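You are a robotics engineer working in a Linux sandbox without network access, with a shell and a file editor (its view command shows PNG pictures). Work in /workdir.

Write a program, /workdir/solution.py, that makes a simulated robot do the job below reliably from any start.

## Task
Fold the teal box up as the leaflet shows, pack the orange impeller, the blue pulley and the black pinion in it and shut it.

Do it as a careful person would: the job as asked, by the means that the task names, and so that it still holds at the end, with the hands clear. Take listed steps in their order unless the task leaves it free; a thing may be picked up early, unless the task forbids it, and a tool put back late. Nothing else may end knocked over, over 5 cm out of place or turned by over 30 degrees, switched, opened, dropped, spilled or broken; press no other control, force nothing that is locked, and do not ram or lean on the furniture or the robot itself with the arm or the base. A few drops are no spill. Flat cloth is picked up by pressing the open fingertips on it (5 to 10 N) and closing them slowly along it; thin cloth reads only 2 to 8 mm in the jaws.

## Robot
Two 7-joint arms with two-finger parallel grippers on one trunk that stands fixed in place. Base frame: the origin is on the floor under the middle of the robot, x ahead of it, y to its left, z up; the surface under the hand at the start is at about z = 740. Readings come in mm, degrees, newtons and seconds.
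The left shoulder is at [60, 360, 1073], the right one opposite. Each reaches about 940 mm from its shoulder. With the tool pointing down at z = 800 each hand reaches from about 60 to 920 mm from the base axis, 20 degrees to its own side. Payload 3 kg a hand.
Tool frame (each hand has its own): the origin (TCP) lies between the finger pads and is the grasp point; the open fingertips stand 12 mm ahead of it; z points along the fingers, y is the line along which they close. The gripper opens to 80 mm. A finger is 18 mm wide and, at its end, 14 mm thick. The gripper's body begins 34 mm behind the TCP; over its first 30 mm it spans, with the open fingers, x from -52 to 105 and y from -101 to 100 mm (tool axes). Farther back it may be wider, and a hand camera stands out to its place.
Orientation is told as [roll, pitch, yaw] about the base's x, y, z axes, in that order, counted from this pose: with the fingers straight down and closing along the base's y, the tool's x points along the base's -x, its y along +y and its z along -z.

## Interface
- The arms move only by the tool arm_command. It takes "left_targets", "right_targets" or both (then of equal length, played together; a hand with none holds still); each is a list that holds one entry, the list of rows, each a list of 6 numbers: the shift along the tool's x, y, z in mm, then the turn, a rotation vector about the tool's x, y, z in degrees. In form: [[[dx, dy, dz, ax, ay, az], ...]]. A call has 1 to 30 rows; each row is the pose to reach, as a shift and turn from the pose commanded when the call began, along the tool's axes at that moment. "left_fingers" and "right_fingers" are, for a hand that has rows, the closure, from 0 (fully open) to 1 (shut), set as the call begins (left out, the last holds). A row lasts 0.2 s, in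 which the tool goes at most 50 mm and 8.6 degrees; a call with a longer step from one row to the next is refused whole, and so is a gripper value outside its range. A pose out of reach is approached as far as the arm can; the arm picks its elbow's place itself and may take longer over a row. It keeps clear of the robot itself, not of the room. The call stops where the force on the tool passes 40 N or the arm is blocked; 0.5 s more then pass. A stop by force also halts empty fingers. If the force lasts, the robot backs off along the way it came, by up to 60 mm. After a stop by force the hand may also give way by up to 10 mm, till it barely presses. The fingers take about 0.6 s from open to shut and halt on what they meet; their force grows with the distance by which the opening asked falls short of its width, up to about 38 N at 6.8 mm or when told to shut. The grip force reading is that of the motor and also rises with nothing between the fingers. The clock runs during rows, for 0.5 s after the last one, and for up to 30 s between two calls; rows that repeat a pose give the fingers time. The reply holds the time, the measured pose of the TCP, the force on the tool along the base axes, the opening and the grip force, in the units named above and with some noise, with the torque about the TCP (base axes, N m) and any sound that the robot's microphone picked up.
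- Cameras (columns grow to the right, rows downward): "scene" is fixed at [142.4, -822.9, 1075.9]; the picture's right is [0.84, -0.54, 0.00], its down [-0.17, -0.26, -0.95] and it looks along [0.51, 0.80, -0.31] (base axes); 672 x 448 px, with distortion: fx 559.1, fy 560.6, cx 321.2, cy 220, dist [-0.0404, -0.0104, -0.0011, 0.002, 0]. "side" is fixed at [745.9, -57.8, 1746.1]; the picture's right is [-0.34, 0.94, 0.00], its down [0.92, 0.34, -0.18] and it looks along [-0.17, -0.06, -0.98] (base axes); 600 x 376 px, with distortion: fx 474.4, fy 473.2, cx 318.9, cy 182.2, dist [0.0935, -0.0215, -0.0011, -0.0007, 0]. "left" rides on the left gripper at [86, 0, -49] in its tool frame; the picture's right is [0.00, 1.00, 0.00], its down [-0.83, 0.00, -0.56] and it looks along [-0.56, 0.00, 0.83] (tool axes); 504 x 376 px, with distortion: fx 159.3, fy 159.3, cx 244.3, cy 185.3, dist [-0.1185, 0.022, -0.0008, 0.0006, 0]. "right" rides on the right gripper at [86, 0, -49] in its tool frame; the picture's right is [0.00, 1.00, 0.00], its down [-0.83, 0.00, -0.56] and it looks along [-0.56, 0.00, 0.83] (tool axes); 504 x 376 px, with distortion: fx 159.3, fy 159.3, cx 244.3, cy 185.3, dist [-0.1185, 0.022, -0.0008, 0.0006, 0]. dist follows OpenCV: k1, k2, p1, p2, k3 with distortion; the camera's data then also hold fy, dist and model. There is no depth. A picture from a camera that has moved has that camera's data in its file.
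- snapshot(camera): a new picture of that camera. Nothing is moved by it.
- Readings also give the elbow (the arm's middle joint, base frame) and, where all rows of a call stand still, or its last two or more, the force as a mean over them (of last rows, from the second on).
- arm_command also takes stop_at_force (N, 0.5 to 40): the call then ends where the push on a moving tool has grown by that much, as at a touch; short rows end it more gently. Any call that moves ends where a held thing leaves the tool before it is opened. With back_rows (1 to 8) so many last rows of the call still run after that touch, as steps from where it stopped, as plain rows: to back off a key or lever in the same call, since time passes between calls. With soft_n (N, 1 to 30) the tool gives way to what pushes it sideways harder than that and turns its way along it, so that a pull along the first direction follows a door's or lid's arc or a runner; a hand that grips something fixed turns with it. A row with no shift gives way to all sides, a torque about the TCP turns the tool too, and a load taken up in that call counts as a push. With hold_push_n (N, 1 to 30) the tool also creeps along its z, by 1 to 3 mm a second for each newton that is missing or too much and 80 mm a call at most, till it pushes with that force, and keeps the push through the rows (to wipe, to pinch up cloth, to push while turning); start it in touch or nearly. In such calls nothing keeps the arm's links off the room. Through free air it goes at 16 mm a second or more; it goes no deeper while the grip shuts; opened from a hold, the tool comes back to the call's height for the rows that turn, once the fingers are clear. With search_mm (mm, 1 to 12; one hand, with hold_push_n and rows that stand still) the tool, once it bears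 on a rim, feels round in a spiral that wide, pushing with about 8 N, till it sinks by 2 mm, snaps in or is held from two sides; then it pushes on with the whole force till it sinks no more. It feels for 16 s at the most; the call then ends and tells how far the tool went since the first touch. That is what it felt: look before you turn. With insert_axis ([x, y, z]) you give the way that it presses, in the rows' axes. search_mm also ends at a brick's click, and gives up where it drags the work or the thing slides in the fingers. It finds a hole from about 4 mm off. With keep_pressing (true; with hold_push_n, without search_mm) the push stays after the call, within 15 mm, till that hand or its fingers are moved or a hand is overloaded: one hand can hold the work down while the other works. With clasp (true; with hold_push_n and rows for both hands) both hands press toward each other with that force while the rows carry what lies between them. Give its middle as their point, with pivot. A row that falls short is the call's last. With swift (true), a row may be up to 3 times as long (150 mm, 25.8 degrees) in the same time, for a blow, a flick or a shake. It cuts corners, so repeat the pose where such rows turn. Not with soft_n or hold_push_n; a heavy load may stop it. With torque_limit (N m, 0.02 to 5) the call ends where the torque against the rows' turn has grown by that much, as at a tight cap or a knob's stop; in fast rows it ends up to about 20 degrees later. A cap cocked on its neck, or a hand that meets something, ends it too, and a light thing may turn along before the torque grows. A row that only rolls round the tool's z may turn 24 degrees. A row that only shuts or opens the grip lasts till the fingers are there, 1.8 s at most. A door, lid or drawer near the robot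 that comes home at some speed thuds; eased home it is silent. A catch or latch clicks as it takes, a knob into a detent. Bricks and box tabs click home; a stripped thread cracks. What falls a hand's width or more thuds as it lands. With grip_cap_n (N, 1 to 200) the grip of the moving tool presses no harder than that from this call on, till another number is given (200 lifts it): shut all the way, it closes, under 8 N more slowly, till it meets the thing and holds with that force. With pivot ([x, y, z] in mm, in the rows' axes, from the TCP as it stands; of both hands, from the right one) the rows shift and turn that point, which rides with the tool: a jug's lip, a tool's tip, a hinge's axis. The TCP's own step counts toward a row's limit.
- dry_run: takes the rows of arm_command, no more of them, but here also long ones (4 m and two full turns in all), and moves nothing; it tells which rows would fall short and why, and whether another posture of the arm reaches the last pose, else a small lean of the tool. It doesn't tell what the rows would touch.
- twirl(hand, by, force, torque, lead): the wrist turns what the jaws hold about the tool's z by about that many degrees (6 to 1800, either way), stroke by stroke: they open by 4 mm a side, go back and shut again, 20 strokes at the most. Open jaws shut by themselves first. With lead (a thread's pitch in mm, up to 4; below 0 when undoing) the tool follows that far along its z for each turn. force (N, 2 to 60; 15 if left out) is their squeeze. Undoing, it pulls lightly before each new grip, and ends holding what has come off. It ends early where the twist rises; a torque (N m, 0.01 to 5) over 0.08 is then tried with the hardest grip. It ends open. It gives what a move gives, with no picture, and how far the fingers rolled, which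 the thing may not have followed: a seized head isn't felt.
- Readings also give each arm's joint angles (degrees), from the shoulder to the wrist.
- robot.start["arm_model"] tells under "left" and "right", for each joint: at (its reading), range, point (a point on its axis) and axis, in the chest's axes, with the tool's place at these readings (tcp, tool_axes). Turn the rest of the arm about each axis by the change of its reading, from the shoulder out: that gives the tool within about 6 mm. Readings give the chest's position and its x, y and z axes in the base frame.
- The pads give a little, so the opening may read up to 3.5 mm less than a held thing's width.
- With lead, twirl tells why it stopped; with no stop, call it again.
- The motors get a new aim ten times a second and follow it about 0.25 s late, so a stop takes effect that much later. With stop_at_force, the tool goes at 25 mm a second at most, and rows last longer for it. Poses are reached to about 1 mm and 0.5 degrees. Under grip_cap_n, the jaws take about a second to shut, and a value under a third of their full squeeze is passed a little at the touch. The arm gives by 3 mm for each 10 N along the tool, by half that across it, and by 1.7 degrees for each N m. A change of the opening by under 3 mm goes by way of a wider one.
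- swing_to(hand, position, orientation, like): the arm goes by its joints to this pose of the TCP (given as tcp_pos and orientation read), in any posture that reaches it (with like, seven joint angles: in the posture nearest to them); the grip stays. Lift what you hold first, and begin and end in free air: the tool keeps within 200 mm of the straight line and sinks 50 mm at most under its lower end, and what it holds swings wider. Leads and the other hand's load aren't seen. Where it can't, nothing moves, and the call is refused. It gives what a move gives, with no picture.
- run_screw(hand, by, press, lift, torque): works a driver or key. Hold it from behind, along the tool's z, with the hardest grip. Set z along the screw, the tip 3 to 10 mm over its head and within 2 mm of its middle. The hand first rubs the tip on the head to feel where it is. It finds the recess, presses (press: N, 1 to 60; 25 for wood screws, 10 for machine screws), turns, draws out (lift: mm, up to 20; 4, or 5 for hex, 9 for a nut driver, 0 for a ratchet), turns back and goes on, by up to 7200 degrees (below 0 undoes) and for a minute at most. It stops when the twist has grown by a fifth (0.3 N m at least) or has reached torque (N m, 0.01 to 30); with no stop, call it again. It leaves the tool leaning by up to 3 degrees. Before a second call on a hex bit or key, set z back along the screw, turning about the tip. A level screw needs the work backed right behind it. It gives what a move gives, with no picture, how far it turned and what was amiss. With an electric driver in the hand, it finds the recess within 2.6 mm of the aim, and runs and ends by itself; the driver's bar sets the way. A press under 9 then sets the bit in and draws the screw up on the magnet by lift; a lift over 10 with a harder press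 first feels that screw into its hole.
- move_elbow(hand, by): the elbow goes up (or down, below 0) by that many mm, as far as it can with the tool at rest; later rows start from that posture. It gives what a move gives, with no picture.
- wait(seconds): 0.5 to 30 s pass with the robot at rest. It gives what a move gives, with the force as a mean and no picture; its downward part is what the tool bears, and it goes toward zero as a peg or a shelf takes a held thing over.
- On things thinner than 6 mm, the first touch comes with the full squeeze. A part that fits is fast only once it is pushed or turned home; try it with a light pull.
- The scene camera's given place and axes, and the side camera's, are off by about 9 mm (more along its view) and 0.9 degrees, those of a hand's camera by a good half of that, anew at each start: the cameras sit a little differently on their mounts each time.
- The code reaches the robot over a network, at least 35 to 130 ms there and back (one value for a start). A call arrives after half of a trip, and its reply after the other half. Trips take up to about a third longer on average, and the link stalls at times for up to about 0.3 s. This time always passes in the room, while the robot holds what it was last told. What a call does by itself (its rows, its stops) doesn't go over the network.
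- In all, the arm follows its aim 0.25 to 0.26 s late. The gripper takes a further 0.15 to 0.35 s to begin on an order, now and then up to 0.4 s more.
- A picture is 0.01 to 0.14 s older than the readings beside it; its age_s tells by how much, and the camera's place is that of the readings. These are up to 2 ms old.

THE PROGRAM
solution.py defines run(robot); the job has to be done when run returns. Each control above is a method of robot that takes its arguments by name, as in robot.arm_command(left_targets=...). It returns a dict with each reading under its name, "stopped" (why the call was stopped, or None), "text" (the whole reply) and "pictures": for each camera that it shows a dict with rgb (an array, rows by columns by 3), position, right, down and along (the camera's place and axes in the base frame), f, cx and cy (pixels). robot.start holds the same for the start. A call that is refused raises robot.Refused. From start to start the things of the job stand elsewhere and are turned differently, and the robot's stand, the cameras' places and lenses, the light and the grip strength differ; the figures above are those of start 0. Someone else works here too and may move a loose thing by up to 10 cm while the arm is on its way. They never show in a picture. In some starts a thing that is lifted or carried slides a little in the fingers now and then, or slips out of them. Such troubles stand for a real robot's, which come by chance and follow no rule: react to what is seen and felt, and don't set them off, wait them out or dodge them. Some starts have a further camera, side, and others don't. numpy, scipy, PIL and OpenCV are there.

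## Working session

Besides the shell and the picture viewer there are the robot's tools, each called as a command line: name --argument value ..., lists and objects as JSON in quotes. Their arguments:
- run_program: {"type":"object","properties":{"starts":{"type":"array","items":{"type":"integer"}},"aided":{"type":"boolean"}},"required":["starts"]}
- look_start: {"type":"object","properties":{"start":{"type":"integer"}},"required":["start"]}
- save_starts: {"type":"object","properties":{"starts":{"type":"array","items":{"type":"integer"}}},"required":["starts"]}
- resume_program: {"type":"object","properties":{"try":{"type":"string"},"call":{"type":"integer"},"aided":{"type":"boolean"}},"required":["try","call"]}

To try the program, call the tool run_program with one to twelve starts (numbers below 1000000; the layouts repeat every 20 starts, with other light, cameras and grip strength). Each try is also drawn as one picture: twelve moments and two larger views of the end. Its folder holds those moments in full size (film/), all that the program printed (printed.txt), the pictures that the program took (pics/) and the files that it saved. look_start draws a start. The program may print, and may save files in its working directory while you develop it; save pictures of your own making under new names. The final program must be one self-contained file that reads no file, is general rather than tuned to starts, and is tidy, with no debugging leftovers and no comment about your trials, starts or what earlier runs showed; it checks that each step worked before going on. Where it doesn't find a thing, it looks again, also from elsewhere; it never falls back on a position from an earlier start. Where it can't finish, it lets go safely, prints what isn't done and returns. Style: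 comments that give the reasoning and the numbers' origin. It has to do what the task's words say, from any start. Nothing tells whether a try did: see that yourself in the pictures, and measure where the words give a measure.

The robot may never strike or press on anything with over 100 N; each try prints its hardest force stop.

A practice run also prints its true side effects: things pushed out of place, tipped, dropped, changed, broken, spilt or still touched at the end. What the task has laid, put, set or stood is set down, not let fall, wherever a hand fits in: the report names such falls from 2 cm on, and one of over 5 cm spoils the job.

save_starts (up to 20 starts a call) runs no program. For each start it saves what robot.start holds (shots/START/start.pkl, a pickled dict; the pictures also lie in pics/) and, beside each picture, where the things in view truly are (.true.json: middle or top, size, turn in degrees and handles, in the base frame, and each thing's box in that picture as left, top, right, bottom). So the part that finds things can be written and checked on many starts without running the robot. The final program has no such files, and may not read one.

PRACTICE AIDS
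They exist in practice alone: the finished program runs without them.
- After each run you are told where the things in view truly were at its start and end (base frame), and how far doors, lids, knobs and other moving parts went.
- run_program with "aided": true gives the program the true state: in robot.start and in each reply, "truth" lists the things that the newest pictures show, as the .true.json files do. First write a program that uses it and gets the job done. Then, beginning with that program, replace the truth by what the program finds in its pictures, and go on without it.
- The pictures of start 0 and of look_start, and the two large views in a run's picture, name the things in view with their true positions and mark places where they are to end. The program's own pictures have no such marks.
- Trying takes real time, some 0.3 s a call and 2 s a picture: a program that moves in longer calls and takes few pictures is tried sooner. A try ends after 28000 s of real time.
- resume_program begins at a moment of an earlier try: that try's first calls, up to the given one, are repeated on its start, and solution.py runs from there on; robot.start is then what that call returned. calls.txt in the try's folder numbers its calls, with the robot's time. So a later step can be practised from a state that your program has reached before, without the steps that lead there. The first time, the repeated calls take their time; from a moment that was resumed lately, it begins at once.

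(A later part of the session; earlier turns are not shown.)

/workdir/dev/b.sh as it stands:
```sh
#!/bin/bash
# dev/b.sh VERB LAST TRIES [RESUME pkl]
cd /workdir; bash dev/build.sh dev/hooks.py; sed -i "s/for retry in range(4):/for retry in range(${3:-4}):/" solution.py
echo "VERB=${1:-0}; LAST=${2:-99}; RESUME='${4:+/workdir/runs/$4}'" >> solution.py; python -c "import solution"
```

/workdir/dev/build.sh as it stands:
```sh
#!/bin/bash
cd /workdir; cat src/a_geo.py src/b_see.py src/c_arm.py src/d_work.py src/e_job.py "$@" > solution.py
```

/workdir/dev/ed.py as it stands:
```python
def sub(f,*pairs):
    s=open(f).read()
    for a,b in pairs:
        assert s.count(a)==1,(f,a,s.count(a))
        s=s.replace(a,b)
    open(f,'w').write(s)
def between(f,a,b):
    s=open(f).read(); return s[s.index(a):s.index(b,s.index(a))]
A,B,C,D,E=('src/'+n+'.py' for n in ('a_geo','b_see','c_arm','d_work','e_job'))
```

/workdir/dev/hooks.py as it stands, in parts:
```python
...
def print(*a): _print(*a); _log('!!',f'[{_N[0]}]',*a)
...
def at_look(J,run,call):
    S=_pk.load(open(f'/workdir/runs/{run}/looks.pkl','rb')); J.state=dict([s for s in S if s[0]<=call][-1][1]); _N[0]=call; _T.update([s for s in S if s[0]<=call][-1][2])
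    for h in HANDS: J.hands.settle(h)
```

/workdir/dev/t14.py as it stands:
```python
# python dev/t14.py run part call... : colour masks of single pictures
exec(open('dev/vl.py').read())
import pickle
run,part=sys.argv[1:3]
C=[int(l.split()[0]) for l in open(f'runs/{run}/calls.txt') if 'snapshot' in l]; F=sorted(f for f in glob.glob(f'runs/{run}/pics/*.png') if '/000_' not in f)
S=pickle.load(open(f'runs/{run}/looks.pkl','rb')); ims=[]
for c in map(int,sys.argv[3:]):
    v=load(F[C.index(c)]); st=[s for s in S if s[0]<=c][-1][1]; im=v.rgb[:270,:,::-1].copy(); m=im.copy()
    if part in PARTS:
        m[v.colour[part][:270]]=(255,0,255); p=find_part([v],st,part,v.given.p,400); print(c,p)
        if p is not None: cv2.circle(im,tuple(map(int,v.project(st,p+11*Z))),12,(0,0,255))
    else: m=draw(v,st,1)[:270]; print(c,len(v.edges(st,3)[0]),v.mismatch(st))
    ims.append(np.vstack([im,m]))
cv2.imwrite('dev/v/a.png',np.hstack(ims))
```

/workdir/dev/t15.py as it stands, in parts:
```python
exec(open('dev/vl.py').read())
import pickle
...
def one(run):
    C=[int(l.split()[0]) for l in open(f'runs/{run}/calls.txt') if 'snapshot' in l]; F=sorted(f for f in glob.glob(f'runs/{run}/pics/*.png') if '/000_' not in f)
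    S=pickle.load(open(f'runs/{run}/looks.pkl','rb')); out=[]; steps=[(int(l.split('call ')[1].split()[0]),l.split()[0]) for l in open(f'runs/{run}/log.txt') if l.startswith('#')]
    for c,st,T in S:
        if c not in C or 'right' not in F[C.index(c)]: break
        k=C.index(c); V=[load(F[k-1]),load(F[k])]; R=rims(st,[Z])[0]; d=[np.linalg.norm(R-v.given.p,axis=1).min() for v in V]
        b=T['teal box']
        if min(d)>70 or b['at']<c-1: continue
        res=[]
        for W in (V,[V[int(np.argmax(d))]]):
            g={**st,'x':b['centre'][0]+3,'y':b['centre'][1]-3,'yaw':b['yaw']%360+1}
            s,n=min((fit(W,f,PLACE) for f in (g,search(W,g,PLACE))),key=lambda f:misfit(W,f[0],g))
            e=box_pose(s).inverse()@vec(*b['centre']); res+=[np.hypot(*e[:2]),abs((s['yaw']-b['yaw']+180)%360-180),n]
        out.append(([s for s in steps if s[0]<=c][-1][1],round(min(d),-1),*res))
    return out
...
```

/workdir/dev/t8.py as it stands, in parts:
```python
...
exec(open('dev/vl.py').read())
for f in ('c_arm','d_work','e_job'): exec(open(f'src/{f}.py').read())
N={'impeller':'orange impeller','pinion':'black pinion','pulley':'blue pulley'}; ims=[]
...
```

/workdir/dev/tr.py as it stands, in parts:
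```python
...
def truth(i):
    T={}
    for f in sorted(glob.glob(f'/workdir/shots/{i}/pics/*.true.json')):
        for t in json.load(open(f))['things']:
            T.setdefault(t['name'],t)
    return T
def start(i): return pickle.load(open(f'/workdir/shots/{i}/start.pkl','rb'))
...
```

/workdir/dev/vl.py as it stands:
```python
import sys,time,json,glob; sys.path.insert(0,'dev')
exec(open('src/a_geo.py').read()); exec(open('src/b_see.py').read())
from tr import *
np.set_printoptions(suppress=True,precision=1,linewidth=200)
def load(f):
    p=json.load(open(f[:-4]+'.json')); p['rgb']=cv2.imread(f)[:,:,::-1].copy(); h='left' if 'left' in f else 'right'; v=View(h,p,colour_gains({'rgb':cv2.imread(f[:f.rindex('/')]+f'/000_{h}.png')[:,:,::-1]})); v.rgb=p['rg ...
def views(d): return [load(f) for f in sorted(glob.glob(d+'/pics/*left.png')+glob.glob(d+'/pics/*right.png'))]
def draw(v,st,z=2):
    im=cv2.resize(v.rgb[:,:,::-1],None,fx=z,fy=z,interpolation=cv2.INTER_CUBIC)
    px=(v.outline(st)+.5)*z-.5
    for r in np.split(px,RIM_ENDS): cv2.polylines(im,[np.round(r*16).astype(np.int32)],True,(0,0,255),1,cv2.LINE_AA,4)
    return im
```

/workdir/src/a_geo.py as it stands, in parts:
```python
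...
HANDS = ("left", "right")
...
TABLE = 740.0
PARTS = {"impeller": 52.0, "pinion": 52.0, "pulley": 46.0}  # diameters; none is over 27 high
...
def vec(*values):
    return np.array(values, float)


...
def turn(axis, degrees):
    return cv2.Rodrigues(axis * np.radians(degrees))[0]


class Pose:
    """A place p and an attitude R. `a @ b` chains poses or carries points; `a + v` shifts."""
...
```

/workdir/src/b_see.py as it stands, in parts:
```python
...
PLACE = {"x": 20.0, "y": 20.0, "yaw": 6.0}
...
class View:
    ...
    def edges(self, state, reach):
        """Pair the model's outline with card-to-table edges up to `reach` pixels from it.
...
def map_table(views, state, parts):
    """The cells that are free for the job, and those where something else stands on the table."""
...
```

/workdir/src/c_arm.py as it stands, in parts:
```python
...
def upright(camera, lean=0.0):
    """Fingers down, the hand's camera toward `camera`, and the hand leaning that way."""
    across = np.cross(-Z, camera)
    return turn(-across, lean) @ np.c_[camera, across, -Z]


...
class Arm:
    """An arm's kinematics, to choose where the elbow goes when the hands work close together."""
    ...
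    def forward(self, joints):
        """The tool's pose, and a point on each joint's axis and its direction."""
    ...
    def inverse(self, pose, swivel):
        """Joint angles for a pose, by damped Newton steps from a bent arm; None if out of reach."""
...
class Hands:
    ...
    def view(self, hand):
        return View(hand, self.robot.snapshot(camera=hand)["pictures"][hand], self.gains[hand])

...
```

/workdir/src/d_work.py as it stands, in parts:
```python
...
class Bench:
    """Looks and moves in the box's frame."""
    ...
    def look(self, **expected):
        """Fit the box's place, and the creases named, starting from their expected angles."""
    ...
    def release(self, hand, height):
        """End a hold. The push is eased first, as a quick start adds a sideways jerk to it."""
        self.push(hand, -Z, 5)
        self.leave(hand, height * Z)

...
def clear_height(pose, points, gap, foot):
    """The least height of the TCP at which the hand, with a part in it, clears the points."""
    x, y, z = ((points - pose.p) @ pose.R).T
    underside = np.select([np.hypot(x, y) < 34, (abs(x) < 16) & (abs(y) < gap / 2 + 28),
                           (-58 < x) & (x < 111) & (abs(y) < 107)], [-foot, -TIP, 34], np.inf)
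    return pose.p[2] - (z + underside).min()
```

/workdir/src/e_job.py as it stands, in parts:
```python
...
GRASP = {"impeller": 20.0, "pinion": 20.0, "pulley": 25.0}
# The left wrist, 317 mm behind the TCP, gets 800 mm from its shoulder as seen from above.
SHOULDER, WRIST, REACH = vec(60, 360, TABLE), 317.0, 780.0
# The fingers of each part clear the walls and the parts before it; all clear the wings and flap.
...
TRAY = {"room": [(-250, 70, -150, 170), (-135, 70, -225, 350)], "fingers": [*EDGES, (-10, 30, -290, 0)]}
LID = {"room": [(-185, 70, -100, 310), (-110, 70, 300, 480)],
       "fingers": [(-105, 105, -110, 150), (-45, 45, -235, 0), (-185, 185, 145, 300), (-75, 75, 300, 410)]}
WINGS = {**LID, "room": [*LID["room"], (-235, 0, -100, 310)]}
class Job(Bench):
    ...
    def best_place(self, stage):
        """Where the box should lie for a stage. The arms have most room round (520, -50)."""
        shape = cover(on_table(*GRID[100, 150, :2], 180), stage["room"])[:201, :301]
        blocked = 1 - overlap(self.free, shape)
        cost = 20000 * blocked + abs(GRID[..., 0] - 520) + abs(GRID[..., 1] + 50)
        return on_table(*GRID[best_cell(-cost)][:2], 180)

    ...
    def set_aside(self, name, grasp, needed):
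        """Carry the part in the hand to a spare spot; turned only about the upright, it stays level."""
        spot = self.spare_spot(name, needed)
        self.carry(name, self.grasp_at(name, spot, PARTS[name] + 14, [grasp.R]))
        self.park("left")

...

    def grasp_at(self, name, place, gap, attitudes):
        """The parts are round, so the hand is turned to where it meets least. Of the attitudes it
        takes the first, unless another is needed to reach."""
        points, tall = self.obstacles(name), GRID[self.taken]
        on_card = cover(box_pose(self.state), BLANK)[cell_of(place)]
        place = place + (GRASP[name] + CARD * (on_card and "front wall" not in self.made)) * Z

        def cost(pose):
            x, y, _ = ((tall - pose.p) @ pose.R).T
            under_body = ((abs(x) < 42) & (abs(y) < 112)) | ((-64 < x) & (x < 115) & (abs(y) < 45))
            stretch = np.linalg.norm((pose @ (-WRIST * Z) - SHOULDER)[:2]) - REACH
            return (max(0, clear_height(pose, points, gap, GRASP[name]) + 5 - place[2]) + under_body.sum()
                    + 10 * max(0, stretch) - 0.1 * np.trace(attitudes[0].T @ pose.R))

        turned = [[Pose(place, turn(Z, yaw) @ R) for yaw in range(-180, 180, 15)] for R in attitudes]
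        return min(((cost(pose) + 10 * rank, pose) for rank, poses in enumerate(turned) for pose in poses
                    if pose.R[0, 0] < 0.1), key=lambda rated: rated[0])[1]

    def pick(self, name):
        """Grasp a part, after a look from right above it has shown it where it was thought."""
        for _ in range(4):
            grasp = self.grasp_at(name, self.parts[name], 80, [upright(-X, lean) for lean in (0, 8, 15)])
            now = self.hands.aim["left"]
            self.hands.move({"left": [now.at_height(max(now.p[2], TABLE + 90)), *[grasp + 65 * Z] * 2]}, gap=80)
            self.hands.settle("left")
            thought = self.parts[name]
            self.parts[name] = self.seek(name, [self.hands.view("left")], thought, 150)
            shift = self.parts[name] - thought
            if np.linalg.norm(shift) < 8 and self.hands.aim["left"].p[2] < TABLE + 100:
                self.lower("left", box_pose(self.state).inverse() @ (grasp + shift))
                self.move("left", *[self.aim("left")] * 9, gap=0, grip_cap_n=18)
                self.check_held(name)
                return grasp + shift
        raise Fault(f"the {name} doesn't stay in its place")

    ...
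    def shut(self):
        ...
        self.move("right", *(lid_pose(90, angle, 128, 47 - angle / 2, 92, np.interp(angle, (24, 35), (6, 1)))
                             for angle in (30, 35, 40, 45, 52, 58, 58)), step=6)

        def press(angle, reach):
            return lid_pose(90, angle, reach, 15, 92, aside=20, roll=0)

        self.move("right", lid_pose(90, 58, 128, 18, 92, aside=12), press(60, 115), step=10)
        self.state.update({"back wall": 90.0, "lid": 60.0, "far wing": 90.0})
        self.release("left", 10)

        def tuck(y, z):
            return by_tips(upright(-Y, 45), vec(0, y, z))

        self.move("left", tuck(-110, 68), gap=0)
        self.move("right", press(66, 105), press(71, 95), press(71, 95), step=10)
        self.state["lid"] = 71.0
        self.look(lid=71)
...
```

```bash
cd /workdir; python - <<'E'
exec(open('dev/ed.py').read())
sub(E,('self.release("left", 10)','self.release("left", 3)'),
('''    def grasp_at(self, name, place, gap, attitudes):''','''    def grasp_at(self, name, place, attitudes):'''),
('''clear_height(pose, points, gap, GRASP[name]) + 5 - place[2]) + under_body.sum()
                    + 10 * max(0, stretch)''','''clear_height(pose, points, OPENING[name], GRASP[name]) + 5 - place[2])
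                    + under_body.sum() + 10 * max(0, stretch)'''),
('spot, PARTS[name] + 14, [grasp.R])','spot, [grasp.R])'),
('self.parts[name], 80, [upright','self.parts[name], [upright'),
('''*[grasp + 65 * Z] * 2]}, gap=80)''','''*[grasp + 65 * Z] * 2]},
                            gap=OPENING[name])'''),
('''# The left wrist, 317''','''OPENING = {name: diameter + 14 for name, diameter in PARTS.items()}
# The left wrist, 317'''))
E
cat > dev/t16.py <<'E'
exec(open('dev/vl.py').read())
for f in ('c_arm','d_work','e_job'): exec(open(f'src/{f}.py').read())
import pickle
run,c=sys.argv[1],int(sys.argv[2])
C=[int(l.split()[0]) for l in open(f'runs/{run}/calls.txt') if 'snapshot' in l]; F=sorted(f for f in glob.glob(f'runs/{run}/pics/*.png') if '/000_' not in f)
S=pickle.load(open(f'runs/{run}/looks.pkl','rb')); k=C.index(c); V=dict(zip(HANDS,[load(F[k-1]),load(F[k])]))
J=Bench.__new__(Bench); J.state=dict([s for s in S if s[0]<c][-1][1]); J.hands=type('H',(),{'view':lambda s,h:V[h]})()
print(J.look(),[J.state[k] for k in PLACE],[v.weight for v in J.views],[len(v.edges(J.state,2)[0]) for v in J.views])
E
python dev/t16.py 066_start117 107
cat > dev/t17.py <<'E'
exec(open('dev/vl.py').read())
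for f in ('c_arm','d_work','e_job'): exec(open(f'src/{f}.py').read())
N={'impeller':'orange impeller','pinion':'black pinion','pulley':'blue pulley'}
class Rb: pass
for i in range(20):
    V=sum((views(f'shots/{k}') for k in (i,i+20,i+40)),[]); T=truth(i); b=T['teal box']; rb=Rb(); rb.start=start(i); J=Job(rb)
    J.state.update(x=b['centre'][0],y=b['centre'][1],yaw=b['yaw']); J.parts={k:vec(*T[N[k]]['centre'][:2],TABLE) for k in PARTS}
    J.free,J.taken=map_table(V,J.state,J.parts.values()); out=[]
    for n in PARTS:
        t=time.time(); g=J.grasp_at(n,J.parts[n],[upright(-X,l) for l in (0,8,15)]); t=time.time()-t
        p=J.parts[n]+100*(J.parts[n]-SHOULDER)/np.linalg.norm(J.parts[n]-SHOULDER); h=J.grasp_at(n,p,[upright(-X,l) for l in (0,8,15)])
        out.append('%.0f/%.0f/%.0f%s'%(np.degrees(np.arccos(min(1,-g.R[2,2]))),np.linalg.norm(p-SHOULDER),np.degrees(np.arccos(min(1,-h.R[2,2]))),'' if J.hands.arms['left'].inverse(h+65*Z,0) is not None and J.hands.arms['left'].inverse(h,0) is not None else '!'))
    print(i,[tuple(J.best_place(s).p[:2].astype(int).tolist()) for s in (TRAY,WINGS,LID)],out,'%.2fs'%t)
E
python dev/t17.py
```

```text
0.14431473711405093 [np.float64(501.0553967068407), np.float64(-51.15985891174769), np.float64(180.57646946458493)] [1, np.float64(0.09233138436248349)] [75, 17]
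0 [(548, -52), (548, -52), (548, -52)] ['0/647/0', '0/727/0', '0/723/0'] 0.02s
1 [(432, -52), (444, -52), (496, -52)] ['0/824/15', '0/699/0', '0/572/0'] 0.03s
2 [(496, -52), (504, -52), (520, -52)] ['0/560/0', '0/683/0', '0/685/0'] 0.03s
3 [(472, -48), (472, -52), (520, -52)] ['0/536/0', '0/716/0', '0/562/0'] 0.03s
4 [(504, -52), (496, -52), (520, -52)] ['0/698/0', '0/602/0', '0/549/0'] 0.03s
5 [(484, -52), (496, -52), (520, -52)] ['0/838/15!', '0/751/0', '0/626/0'] 0.03s
6 [(520, -52), (520, -52), (520, -52)] ['0/805/8', '0/564/0', '0/589/0'] 0.02s
7 [(480, -52), (492, -52), (520, -52)] ['0/539/0', '0/769/0', '0/570/0'] 0.03s
8 [(520, -72), (520, -52), (520, -52)] ['0/590/0', '0/824/8', '0/696/0'] 0.02s
9 [(520, -52), (520, -52), (520, -52)] ['0/649/0', '0/751/0', '0/868/15!'] 0.02s
10 [(484, -52), (496, -52), (520, -52)] ['0/671/0', '0/856/15!', '0/648/0'] 0.03s
11 [(500, -52), (512, -52), (520, -52)] ['0/683/0', '0/612/0', '0/780/0'] 0.02s
12 [(500, -48), (500, -52), (520, -52)] ['0/519/0', '0/641/0', '0/741/0'] 0.03s
13 [(500, -52), (488, -48), (520, -52)] ['0/827/15', '0/685/0', '0/710/0'] 0.02s
14 [(520, -52), (520, -52), (520, -52)] ['0/599/0', '0/774/0', '8/885/15!'] 0.02s
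15 [(480, -76), (476, -52), (520, -52)] ['0/560/0', '0/847/15!', '0/813/8'] 0.03s
16 [(500, -52), (512, -52), (520, -52)] ['0/617/0', '0/500/0', '0/706/0'] 0.02s
17 [(496, -52), (520, -52), (520, -52)] ['0/577/0', '0/707/0', '0/639/0'] 0.02s
18 [(460, -52), (472, -52), (520, -52)] ['0/527/0', '0/745/0', '0/646/0'] 0.02s
19 [(448, -112), (460, -52), (512, -52)] ['0/693/0', '0/547/0', '0/808/8'] 0.02s
```

```bash
cd /workdir; cat > dev/t18.py <<'E'
exec(open('dev/vl.py').read())
for f in ('c_arm','d_work','e_job'): exec(open(f'src/{f}.py').read())
A=Arm(start(0),'left'); print(A.limits); t,P,ax=A.forward(A.zero); print(np.linalg.norm(P[3]-P[0]),np.linalg.norm(P[4]-P[3]),(t.inverse()@P[4:]).round(0), P[0])
for lean in (0,8,15,22):
  for d in (780,800,820,840,860,880,900):
    u=turn(Z,-25)@X; r=[]
    for z in (20,85):
        p=Pose(SHOULDER+d*u+z*Z,turn(Z,-25)@upright(-X,lean)); w=p@vec(88,0,-abs((t.inverse()@P[6])[2]))
        q=A.inverse(p,0); r.append('-' if q is None else '%.0f'%q[3])
    print(lean,d,r,end=' | ')
  print()
E
python dev/t18.py
```

```text
[[-164.  -99. -164.    6. -164.  -33. -209.]
 [ 164.   99.  164.  174.  164.  179.  119.]]
326.6364865930321 392.6863386221731 [[  85.   22. -207.]
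 [  85.   22. -207.]
 [  -0.    0. -100.]] [  60.   359.9 1073. ]
0 780 ['54', '58'] | 0 800 ['31', '43'] | 0 820 ['-', '-'] | 0 840 ['-', '-'] | 0 860 ['-', '-'] | 0 880 ['-', '-'] | 0 900 ['-', '-'] | 
8 780 ['67', '71'] | 8 800 ['57', '62'] | 8 820 ['42', '49'] | 8 840 ['-', '-'] | 8 860 ['-', '-'] | 8 880 ['-', '-'] | 8 900 ['-', '-'] | 
15 780 ['76', '80'] | 15 800 ['67', '72'] | 15 820 ['57', '63'] | 15 840 ['41', '50'] | 15 860 ['-', '-'] | 15 880 ['-', '-'] | 15 900 ['-', '-'] | 
22 780 ['82', '86'] | 22 800 ['75', '79'] | 22 820 ['66', '71'] | 22 840 ['55', '62'] | 22 860 ['35', '49'] | 22 880 ['-', '-'] | 22 900 ['-', '-'] | 
```

```bash
cd /workdir; python - <<'E'
exec(open('dev/ed.py').read())
sub(E,('317 mm behind the TCP, gets 800 mm from its shoulder as seen from above.','207 mm behind the TCP, gets 805 mm from its shoulder as seen from above.'),('317.0, 780.0','207.0, 790.0'),('(0, 8, 15)','(0, 10, 20)'))
E
sed -i 's/(0,8,15)/(0,10,20)/g' dev/t17.py; python dev/t17.py | grep -- "/[12]0" | cut -c40-; bash dev/b.sh 0 99 4
```

```text
['0/824/20', '0/699/0', '0/572/0'] 0.03s
['0/838/20', '0/751/0', '0/626/0'] 0.03s
['0/805/10', '0/564/0', '0/589/0'] 0.03s
['0/590/0', '0/824/10', '0/696/0'] 0.02s
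['0/649/0', '0/751/0', '0/868/20!'] 0.02s
 ['0/671/0', '0/856/20!', '0/648/0'] 0.02s
 ['0/827/20', '0/685/0', '0/710/0'] 0.02s
 ['0/599/0', '0/774/0', '0/885/20!'] 0.02s
 ['0/560/0', '0/847/20', '0/813/10'] 0.03s
] ['0/693/0', '0/547/0', '0/808/10'] 0.02s
```

run_program --starts '[108,121,120,122,124,129,130,133,134,135,138,139]' --aided true

```text
start 108: the program ran to its end; ended at 938 s after 584 calls; force stops 0; side effects: none; picture: runs/067_start108/film.png
truly, at the start (base frame, mm): teal box middle [505.0, -224.0, 742.0], turned -169.0 degrees; orange impeller middle [418.0, 25.0, 752.0], turned -133.0 degrees; teal box inside top [505.0, -225.0, 743.0], turned -169.0 degrees; blue pulley middle [581.0, 70.0, 753.0], turned -46.0 degrees; black pinion middle [684.0, -7.0, 753.0], turned 130.0 degrees; teal box right side middle [400.0, -245.0, 742.0], turned to -0.0 degrees (shut 90.0, open 0.0); teal box front wall middle [483.0, -113.0, 742.0], turned to 0.0 degrees (shut 90.0, open 0.0); teal box right front ear middle [378.0, -134.0, 742.0], turned to 0.0 degrees (shut 90.0, open 0.0); teal box back wall middle [527.0, -334.0, 742.0], turned to -0.1 degrees (shut 90.0, open 0.0); teal box wall top middle [477.0, -85.0, 742.0], turned to 0.0 degrees (shut 90.0, open 0.0); teal box right back ear middle [422.0, -354.0, 742.0], turned to -0.0 degrees (shut 90.0, open 0.0); teal box left side middle [610.0, -202.0, 742.0], turned to -0.0 degrees (shut 90.0, open 0.0); teal box inner wall middle [471.0, -57.0, 742.0], turned to 0.0 degrees (shut 90.0, open 0.0); teal box left front ear middle [588.0, -92.0, 742.0], turned to 0.0 degrees (shut 90.0, open 0.0); teal box left back ear middle [632.0, -312.0, 742.0], turned to -0.0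 degrees (shut 90.0, open 0.0); teal box lid middle [548.0, -438.0, 741.0], turned to 0.1 degrees (shut 90.0, open 0.0)
truly, at the end (base frame, mm): teal box middle [516.0, -49.0, 741.0], turned 179.0 degrees; orange impeller middle [550.0, -65.0, 755.0], turned -118.0 degrees; teal box inside top [516.0, -51.0, 743.0], turned 179.0 degrees; blue pulley middle [517.0, -6.0, 756.0], turned -46.0 degrees; black pinion middle [482.0, -63.0, 756.0], turned 127.0 degrees; teal box lid middle [516.0, -54.0, 789.0], turned to 91.8 degrees (shut 90.0, open 0.0); teal box wall top middle [517.0, 34.0, 793.0], turned to 80.5 degrees (shut 90.0, open 0.0); teal box inner wall middle [517.0, 30.0, 768.0], turned to 98.6 degrees (shut 90.0, open 0.0); teal box lid flap middle [517.0, 27.0, 765.0], turned to 88.5 degrees (shut 90.0, open 0.0); teal box front wall middle [517.0, 37.0, 767.0], turned to 89.5 degrees (shut 90.0, open 0.0); teal box right lid wing middle [440.0, -51.0, 769.0], turned to 91.8 degrees (shut 90.0, open 0.0); teal box left lid wing middle [594.0, -52.0, 769.0], turned to 87.9 degrees (shut 90.0, open 0.0); teal box right front ear middle [464.0, 35.0, 767.0], turned to 89.6 degrees (shut 90.0, open 0.0); teal box left front ear middle [569.0, 33.0, 767.0], turned to 89.6 degrees (shut 90.0, open 0.0); teal box right side middle [434.0, -49.0, 767.0], turned to 89.5 degrees (shut 90.0, open 0.0); teal box left side middle [598.0, -50.0, 767.0], turned to 89.6 degrees (shut 90.0, open 0.0)
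truly, parts that move: teal box right side turns from 90 (shut) to 0 (open) degrees: -0 at the start, -0 to 150.4 on the way, 89.5 at the end; teal box front wall turns from 90 (shut) to 0 (open) degrees: 0 at the start, -0.1 to 90.6 on the way, 89.5 at the end; teal box right front ear turns from 90 (shut) to 0 (open) degrees: 0 at the start, -39.4 to 150.3 on the way, 89.6 at the end; teal box back wall turns from 90 (shut) to 0 (open) degrees: -0.1 at the start, -0.4 to 90.5 on the way, 90.5 at the end; teal box wall top turns from 90 (shut) to 0 (open) degrees: 0 at the start, 0 to 94.4 on the way, 80.5 at the end; teal box right back ear turns from 90 (shut) to 0 (open) degrees: -0 at the start, -39.4 to 172 on the way, 90.5 at the end; teal box left side turns from 90 (shut) to 0 (open) degrees: -0 at the start, -0 to 144.5 on the way, 89.6 at the end; teal box inner wall turns from 90 (shut) to 0 (open) degrees: 0 at the start, 0 to 107.4 on the way, 98.6 at the end
Trying to shut the lid: something is in the left hand's way
ALL STEPS DONE

start 121: the program ran to its end; ended at 844 s after 532 calls; force stops 0; side effects: none; picture: runs/067_start121/film.png
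truly, at the start (base frame, mm): teal box middle [450.0, -61.0, 742.0], turned -168.0 degrees; orange impeller middle [746.0, 129.0, 752.0], turned 30.0 degrees; teal box inside top [451.0, -63.0, 743.0], turned -168.0 degrees; blue pulley middle [499.0, 186.0, 753.0], turned 100.0 degrees; black pinion middle [607.0, 115.0, 753.0], turned -79.0 degrees; box leaflet middle [788.0, -185.0, 873.0], turned -85.0 degrees; teal box left lid wing middle [593.0, -257.0, 741.0], turned to 0.0 degrees (shut 90.0, open 0.0); teal box left back ear middle [579.0, -147.0, 742.0], turned to -0.0 degrees (shut 90.0, open 0.0); teal box lid middle [498.0, -275.0, 741.0], turned to 0.1 degrees (shut 90.0, open 0.0); teal box lid flap middle [520.0, -375.0, 741.0], turned to -0.0 degrees (shut 90.0, open 0.0); teal box back wall middle [474.0, -171.0, 742.0], turned to -0.1 degrees (shut 90.0, open 0.0); teal box right lid wing middle [404.0, -299.0, 741.0], turned to 0.0 degrees (shut 90.0, open 0.0); teal box left side middle [555.0, -38.0, 742.0], turned to -0.0 degrees (shut 90.0, open 0.0); teal box left front ear middle [530.0, 72.0, 742.0], turned to 0.0 degrees (shut 90.0, open 0.0); teal box right back ear middle [370.0, -193.0, 742.0], turned to -0.0 degrees (shut 90.0, open 0.0); teal box inner wall middle [414.0, 105.0, 742.0], turned to 0.0 degrees (shut 90.0, open 0.0)
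truly, at the end (base frame, mm): teal box middle [498.0, -47.0, 741.0], turned -178.0 degrees; orange impeller middle [535.0, -62.0, 755.0], turned 77.0 degrees; teal box inside top [498.0, -49.0, 743.0], turned -178.0 degrees; blue pulley middle [497.0, -7.0, 756.0], turned 12.0 degrees; black pinion middle [464.0, -63.0, 756.0], turned -62.0 degrees; teal box lid middle [498.0, -52.0, 789.0], turned to 91.5 degrees (shut 90.0, open 0.0); teal box wall top middle [495.0, 36.0, 793.0], turned to 80.0 degrees (shut 90.0, open 0.0); teal box inner wall middle [495.0, 32.0, 769.0], turned to 99.1 degrees (shut 90.0, open 0.0); teal box lid flap middle [495.0, 29.0, 765.0], turned to 88.8 degrees (shut 90.0, open 0.0); teal box front wall middle [495.0, 40.0, 767.0], turned to 89.5 degrees (shut 90.0, open 0.0); teal box right lid wing middle [422.0, -52.0, 770.0], turned to 92.7 degrees (shut 90.0, open 0.0); teal box right front ear middle [443.0, 34.0, 767.0], turned to 89.6 degrees (shut 90.0, open 0.0); teal box left lid wing middle [576.0, -46.0, 770.0], turned to 87.9 degrees (shut 90.0, open 0.0); teal box left front ear middle [547.0, 38.0, 767.0], turned to 89.6 degrees (shut 90.0, open 0.0); teal box right side middle [416.0, -50.0, 767.0], turned to 89.5 degrees (shut 90.0, open 0.0); teal box left side middle [580.0, -44.0, 767.0], turned to 89.5 degrees (shut 90.0, open 0.0)
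truly, parts that move: teal box left lid wing turns from 90 (shut) to 0 (open) degrees: 0 at the start, 0 to 91.2 on the way, 87.9 at the end; teal box left back ear turns from 90 (shut) to 0 (open) degrees: -0 at the start, -26.1 to 172.1 on the way, 93.3 at the end; teal box lid turns from 90 (shut) to 0 (open) degrees: 0.1 at the start, -1.2 to 91.5 on the way, 91.5 at the end; teal box lid flap turns from 90 (shut) to 0 (open) degrees: -0 at the start, -0 to 154.4 on the way, 88.8 at the end; teal box back wall turns from 90 (shut) to 0 (open) degrees: -0.1 at the start, -0.8 to 90.6 on the way, 90.6 at the end; teal box right lid wing turns from 90 (shut) to 0 (open) degrees: 0 at the start, 0 to 172 on the way, 92.7 at the end; teal box left side turns from 90 (shut) to 0 (open) degrees: -0 at the start, -0 to 146.3 on the way, 89.5 at the end; teal box left front ear turns from 90 (shut) to 0 (open) degrees: 0 at the start, -26.1 to 150.9 on the way, 89.6 at the end
ALL STEPS DONE

start 120: the program ran to its end; ended at 924 s after 589 calls; force stops 1, the hardest at 40 N; side effects: none; picture: runs/067_start120/film.png
truly, at the start (base frame, mm): teal box middle [643.0, -149.0, 741.0], turned 155.0 degrees; orange impeller middle [558.0, 134.0, 752.0], turned -69.0 degrees; teal box inside top [643.0, -150.0, 743.0], turned 155.0 degrees; blue pulley middle [665.0, 211.0, 753.0], turned 180.0 degrees; black pinion middle [635.0, 109.0, 753.0], turned -95.0 degrees; teal box right back ear middle [499.0, -205.0, 741.0], turned to 0.0 degrees (shut 90.0, open 0.0); teal box back wall middle [596.0, -251.0, 741.0], turned to -0.0 degrees (shut 90.0, open 0.0); teal box right side middle [546.0, -104.0, 741.0], turned to -0.0 degrees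 (shut 90.0, open 0.0); teal box right lid wing middle [462.0, -310.0, 741.0], turned to 0.0 degrees (shut 90.0, open 0.0); teal box lid middle [551.0, -348.0, 741.0], turned to 0.0 degrees (shut 90.0, open 0.0); teal box left back ear middle [693.0, -295.0, 741.0], turned to 0.0 degrees (shut 90.0, open 0.0); teal box right front ear middle [593.0, -2.0, 741.0], turned to -0.0 degrees (shut 90.0, open 0.0); teal box left side middle [740.0, -194.0, 741.0], turned to -0.0 degrees (shut 90.0, open 0.0); teal box front wall middle [690.0, -47.0, 741.0], turned to -0.0 degrees (shut 90.0, open 0.0); teal box left lid wing middle [638.0, -392.0, 741.0], turned to 0.0 degrees (shut 90.0, open 0.0); teal box wall top middle [703.0, -21.0, 741.0], turned to -0.0 degrees (shut 90.0, open 0.0)
truly, at the end (base frame, mm): teal box middle [573.0, -26.0, 741.0], turned -180.0 degrees; orange impeller middle [611.0, -41.0, 755.0], turned 6.0 degrees; blue pulley middle [568.0, 16.0, 756.0], turned 90.0 degrees; black pinion middle [537.0, -42.0, 756.0], turned 12.0 degrees; teal box lid middle [573.0, -32.0, 789.0], turned to 94.2 degrees (shut 90.0, open 0.0); teal box wall top middle [573.0, 58.0, 793.0], turned to 89.1 degrees (shut 90.0, open 0.0); teal box inner wall middle [573.0, 54.0, 767.0], turned to 90.1 degrees (shut 90.0, open 0.0); teal box lid flap middle [573.0, 50.0, 765.0], turned to 85.7 degrees (shut 90.0, open 0.0); teal box front wall middle [573.0, 61.0, 767.0], turned to 89.4 degrees (shut 90.0, open 0.0); teal box right front ear middle [520.0, 58.0, 767.0], turned to 89.6 degrees (shut 90.0, open 0.0); teal box left front ear middle [625.0, 58.0, 767.0], turned to 89.6 degrees (shut 90.0, open 0.0); teal box right lid wing middle [497.0, -30.0, 769.0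], turned to 92.2 degrees (shut 90.0, open 0.0); teal box left lid wing middle [651.0, -30.0, 769.0], turned to 87.9 degrees (shut 90.0, open 0.0); teal box right side middle [491.0, -26.0, 767.0], turned to 89.6 degrees (shut 90.0, open 0.0); teal box left side middle [654.0, -25.0, 767.0], turned to 89.6 degrees (shut 90.0, open 0.0); teal box back wall middle [573.0, -113.0, 767.0], turned to 88.1 degrees (shut 90.0, open 0.0)
truly, parts that move: teal box right back ear turns from 90 (shut) to 0 (open) degrees: 0 at the start, -6.5 to 172.1 on the way, 89.7 at the end; teal box back wall turns from 90 (shut) to 0 (open) degrees: -0 at the start, -0.4 to 90.6 on the way, 88.1 at the end; teal box right side turns from 90 (shut) to 0 (open) degrees: -0 at the start, -0 to 137.9 on the way, 89.6 at the end; teal box right lid wing turns from 90 (shut) to 0 (open) degrees: 0 at the start, 0 to 172 on the way, 92.2 at the end; teal box lid turns from 90 (shut) to 0 (open) degrees: 0 at the start, -1.2 to 94.3 on the way, 94.2 at the end; teal box left back ear turns from 90 (shut) to 0 (open) degrees: 0 at the start, -19.7 to 172.1 on the way, 89.7 at the end; teal box right front ear turns from 90 (shut) to 0 (open) degrees: -0 at the start, -6.4 to 151.7 on the way, 89.6 at the end; teal box left side turns from 90 (shut) to 0 (open) degrees: -0 at the start, -0 to 143.9 on the way, 89.6 at the end
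Trying to fold a side: stopped in row 23 (right hand): the force on the tool passed its limit at 40 N (the readings are from after the stop); the commanded pose is now the measured one
Trying to pack the pinion: the pinion isn't in the hand
Trying to shut the lid: the lid doesn't stay shut
ALL STEPS DONE

start 122: the program ran to its end; ended at 894 s after 568 calls; force stops 1, the hardest at 40 N; side effects: none; picture: runs/067_start122/film.png
truly, at the start (base frame, mm): teal box middle [580.0, -120.0, 742.0], turned 170.0 degrees; orange impeller middle [476.0, 163.0, 752.0], turned 87.0 degrees; teal box inside top [580.0, -122.0, 743.0], turned 170.0 degrees; blue pulley middle [633.0, 243.0, 753.0], turned -96.0 degrees; black pinion middle [599.0, 138.0, 753.0], turned -170.0 degrees; teal box back wall middle [561.0, -231.0, 742.0], turned to -0.1 degrees (shut 90.0, open 0.0); box leaflet middle [835.0, -209.0, 873.0], turned -92.0 degrees; teal box left side middle [686.0, -138.0, 742.0], turned to -0.0 degrees (shut 90.0, open 0.0); teal box left back ear middle [667.0, -249.0, 742.0], turned to -0.0 degrees (shut 90.0, open 0.0); teal box right side middle [474.0, -102.0, 742.0], turned to -0.0 degrees (shut 90.0, open 0.0); teal box right back ear middle [456.0, -212.0, 742.0], turned to -0.0 degrees (shut 90.0, open 0.0); teal box front wall middle [599.0, -10.0, 742.0], turned to 0.0 degrees (shut 90.0, open 0.0); teal box lid middle [543.0, -336.0, 741.0], turned to 0.1 degrees (shut 90.0, open 0.0); teal box left lid wing middle [638.0, -356.0, 741.0], turned to 0.0 degrees (shut 90.0, open 0.0); teal box left front ear middle [705.0, -28.0, 742.0], turned to 0.0 degrees (shut 90.0, open 0.0); teal box wall top middle [604.0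, 19.0, 742.0], turned to 0.0 degrees (shut 90.0, open 0.0)
truly, at the end (base frame, mm): teal box middle [521.0, -37.0, 741.0], turned -179.0 degrees; orange impeller middle [555.0, -53.0, 755.0], turned 88.0 degrees; teal box inside top [521.0, -39.0, 743.0], turned -179.0 degrees; blue pulley middle [519.0, 2.0, 756.0], turned 175.0 degrees; black pinion middle [484.0, -54.0, 756.0], turned -154.0 degrees; teal box lid middle [521.0, -41.0, 789.0], turned to 91.7 degrees (shut 90.0, open 0.0); teal box wall top middle [519.0, 47.0, 792.0], turned to 92.3 degrees (shut 90.0, open 0.0); teal box inner wall middle [519.0, 43.0, 767.0], turned to 86.9 degrees (shut 90.0, open 0.0); teal box lid flap middle [519.0, 40.0, 765.0], turned to 88.6 degrees (shut 90.0, open 0.0); teal box front wall middle [519.0, 50.0, 767.0], turned to 89.4 degrees (shut 90.0, open 0.0); teal box right lid wing middle [444.0, -41.0, 769.0], turned to 91.7 degrees (shut 90.0, open 0.0); teal box left lid wing middle [598.0, -37.0, 769.0], turned to 87.9 degrees (shut 90.0, open 0.0); teal box right front ear middle [466.0, 45.0, 767.0], turned to 89.6 degrees (shut 90.0, open 0.0); teal box left front ear middle [571.0, 48.0, 767.0], turned to 89.6 degrees (shut 90.0, open 0.0); teal box right side middle [439.0, -39.0, 767.0], turned to 89.6 degrees (shut 90.0, open 0.0); teal box left side middle [602.0, -35.0, 767.0], turned to 89.5 degrees (shut 90.0, open 0.0)
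truly, parts that move: teal box back wall turns from 90 (shut) to 0 (open) degrees: -0.1 at the start, -0.8 to 90.6 on the way, 90.5 at the end; teal box left side turns from 90 (shut) to 0 (open) degrees: -0 at the start, -0 to 145.3 on the way, 89.5 at the end; teal box left back ear turns from 90 (shut) to 0 (open) degrees: -0 at the start, -23.4 to 172.1 on the way, 91.7 at the end; teal box right side turns from 90 (shut) to 0 (open) degrees: -0 at the start, -0 to 150 on the way, 89.6 at the end; teal box right back ear turns from 90 (shut) to 0 (open) degrees: -0 at the start, -38.1 to 172.1 on the way, 93.5 at the end; teal box front wall turns from 90 (shut) to 0 (open) degrees: 0 at the start, 0 to 90.7 on the way, 89.4 at the end; teal box lid turns from 90 (shut) to 0 (open) degrees: 0.1 at the start, -1.5 to 91.7 on the way, 91.7 at the end; teal box left lid wing turns from 90 (shut) to 0 (open) degrees: 0 at the start, 0 to 91.4 on the way, 87.9 at the end
Trying to raise the lid: stopped in row 1 (left hand): the force on the tool passed its limit at 40 N (the readings are from after the stop); the commanded pose is now the measured one
ALL STEPS DONE

start 124: the program ran to its end; ended at 914 s after 550 calls; force stops 0; side effects: none; picture: runs/067_start124/film.png
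truly, at the start (base frame, mm): teal box middle [462.0, -231.0, 741.0], turned 164.0 degrees; orange impeller middle [560.0, 32.0, 752.0], turned -116.0 degrees; teal box inside top [462.0, -233.0, 743.0], turned 164.0 degrees; blue pulley middle [421.0, 93.0, 753.0], turned -171.0 degrees; black pinion middle [497.0, 112.0, 753.0], turned -96.0 degrees; teal box left back ear middle [535.0, -368.0, 741.0], turned to 0.0 degrees (shut 90.0, open 0.0); teal box back wall middle [432.0, -339.0, 741.0], turned to -0.0 degrees (shut 90.0, open 0.0); teal box left side middle [565.0, -260.0, 741.0], turned to -0.0 degrees (shut 90.0, open 0.0); teal box left lid wing middle [495.0, -471.0, 741.0], turned to 0.0 degrees (shut 90.0, open 0.0); teal box lid middle [402.0, -442.0, 741.0], turned to -0.0 degrees (shut 90.0, open 0.0); teal box right back ear middle [329.0, -309.0, 741.0], turned to 0.0 degrees (shut 90.0, open 0.0); teal box right side middle [359.0, -202.0, 741.0], turned to -0.0 degrees (shut 90.0, open 0.0); teal box left front ear middle [596.0, -152.0, 741.0], turned to -0.0 degrees (shut 90.0, open 0.0); teal box front wall middle [493.0, -123.0, 741.0], turned to -0.0 degrees (shut 90.0, open 0.0); teal box right lid wing middle [308.0, -419.0, 741.0], turned to 0.0 degrees (shut 90.0, open 0.0); teal box wall top middle [501.0, -95.0, 741.0], turned to -0.0 degrees (shut 90.0, open 0.0)
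truly, at the end (base frame, mm): teal box middle [521.0, -45.0, 741.0], turned -179.0 degrees; orange impeller middle [558.0, -59.0, 755.0], turned -118.0 degrees; teal box inside top [521.0, -46.0, 743.0], turned -179.0 degrees; blue pulley middle [520.0, -3.0, 756.0], turned 114.0 degrees; black pinion middle [484.0, -58.0, 756.0], turned -96.0 degrees; teal box lid middle [521.0, -49.0, 789.0], turned to 91.8 degrees (shut 90.0, open 0.0); teal box wall top middle [520.0, 39.0, 793.0], turned to 81.3 degrees (shut 90.0, open 0.0); teal box inner wall middle [520.0, 35.0, 768.0], turned to 97.8 degrees (shut 90.0, open 0.0); teal box lid flap middle [520.0, 32.0, 765.0], turned to 88.6 degrees (shut 90.0, open 0.0); teal box front wall middle [520.0, 42.0, 767.0], turned to 89.5 degrees (shut 90.0, open 0.0); teal box right lid wing middle [445.0, -47.0, 769.0], turned to 91.7 degrees (shut 90.0, open 0.0); teal box right front ear middle [468.0, 38.0, 767.0], turned to 89.6 degrees (shut 90.0, open 0.0); teal box left lid wing middle [599.0, -46.0, 769.0], turned to 87.9 degrees (shut 90.0, open 0.0); teal box right side middle [439.0, -45.0, 767.0], turned to 89.5 degrees (shut 90.0, open 0.0); teal box left front ear middle [573.0, 39.0, 767.0], turned to 89.6 degrees (shut 90.0, open 0.0); teal box left side middle [603.0, -44.0, 767.0], turned to 89.6 degrees (shut 90.0, open 0.0)
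truly, parts that move: teal box left back ear turns from 90 (shut) to 0 (open) degrees: 0 at the start, -26.6 to 172.1 on the way, 93.3 at the end; teal box back wall turns from 90 (shut) to 0 (open) degrees: -0 at the start, -0.3 to 90.6 on the way, 90.6 at the end; teal box left side turns from 90 (shut) to 0 (open) degrees: -0 at the start, -0 to 146.5 on the way, 89.6 at the end; teal box left lid wing turns from 90 (shut) to 0 (open) degrees: 0 at the start, 0 to 92.3 on the way, 87.9 at the end; teal box lid turns from 90 (shut) to 0 (open) degrees: -0 at the start, -1.2 to 91.8 on the way, 91.8 at the end; teal box right back ear turns from 90 (shut) to 0 (open) degrees: 0 at the start, -36.8 to 172.1 on the way, 92.3 at the end; teal box right side turns from 90 (shut) to 0 (open) degrees: -0 at the start, -0 to 149.7 on the way, 89.5 at the end; teal box left front ear turns from 90 (shut) to 0 (open) degrees: -0 at the start, -26.6 to 151.9 on the way, 89.6 at the end
ALL STEPS DONE

start 129: the program ran to its end; ended at 821 s after 518 calls; force stops 0; side effects: none; picture: runs/067_start129/film.png
truly, at the start (base frame, mm): teal box middle [648.0, -223.0, 742.0], turned -176.0 degrees; orange impeller middle [558.0, 130.0, 752.0], turned -9.0 degrees; teal box inside top [648.0, -225.0, 743.0], turned -176.0 degrees; blue pulley middle [799.0, 151.0, 753.0], turned 85.0 degrees; black pinion middle [624.0, 35.0, 753.0], turned -134.0 degrees; teal box right side middle [541.0, -230.0, 742.0], turned to -0.0 degrees (shut 90.0, open 0.0); teal box right front ear middle [533.0, -118.0, 742.0], turned to 0.0 degrees (shut 90.0, open 0.0); teal box right back ear middle [548.0, -342.0, 742.0], turned to -0.0 degrees (shut 90.0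, open 0.0); teal box inner wall middle [636.0, -54.0, 742.0], turned to 0.0 degrees (shut 90.0, open 0.0); teal box wall top middle [638.0, -82.0, 742.0], turned to 0.0 degrees (shut 90.0, open 0.0); teal box front wall middle [640.0, -111.0, 742.0], turned to 0.0 degrees (shut 90.0, open 0.0); teal box back wall middle [655.0, -335.0, 742.0], turned to -0.1 degrees (shut 90.0, open 0.0); teal box right lid wing middle [566.0, -452.0, 741.0], turned to 0.0 degrees (shut 90.0, open 0.0); teal box left front ear middle [747.0, -104.0, 742.0], turned to 0.0 degrees (shut 90.0, open 0.0); teal box left side middle [755.0, -216.0, 742.0], turned to -0.0 degrees (shut 90.0, open 0.0); teal box lid middle [662.0, -442.0, 741.0], turned to 0.1 degrees (shut 90.0, open 0.0)
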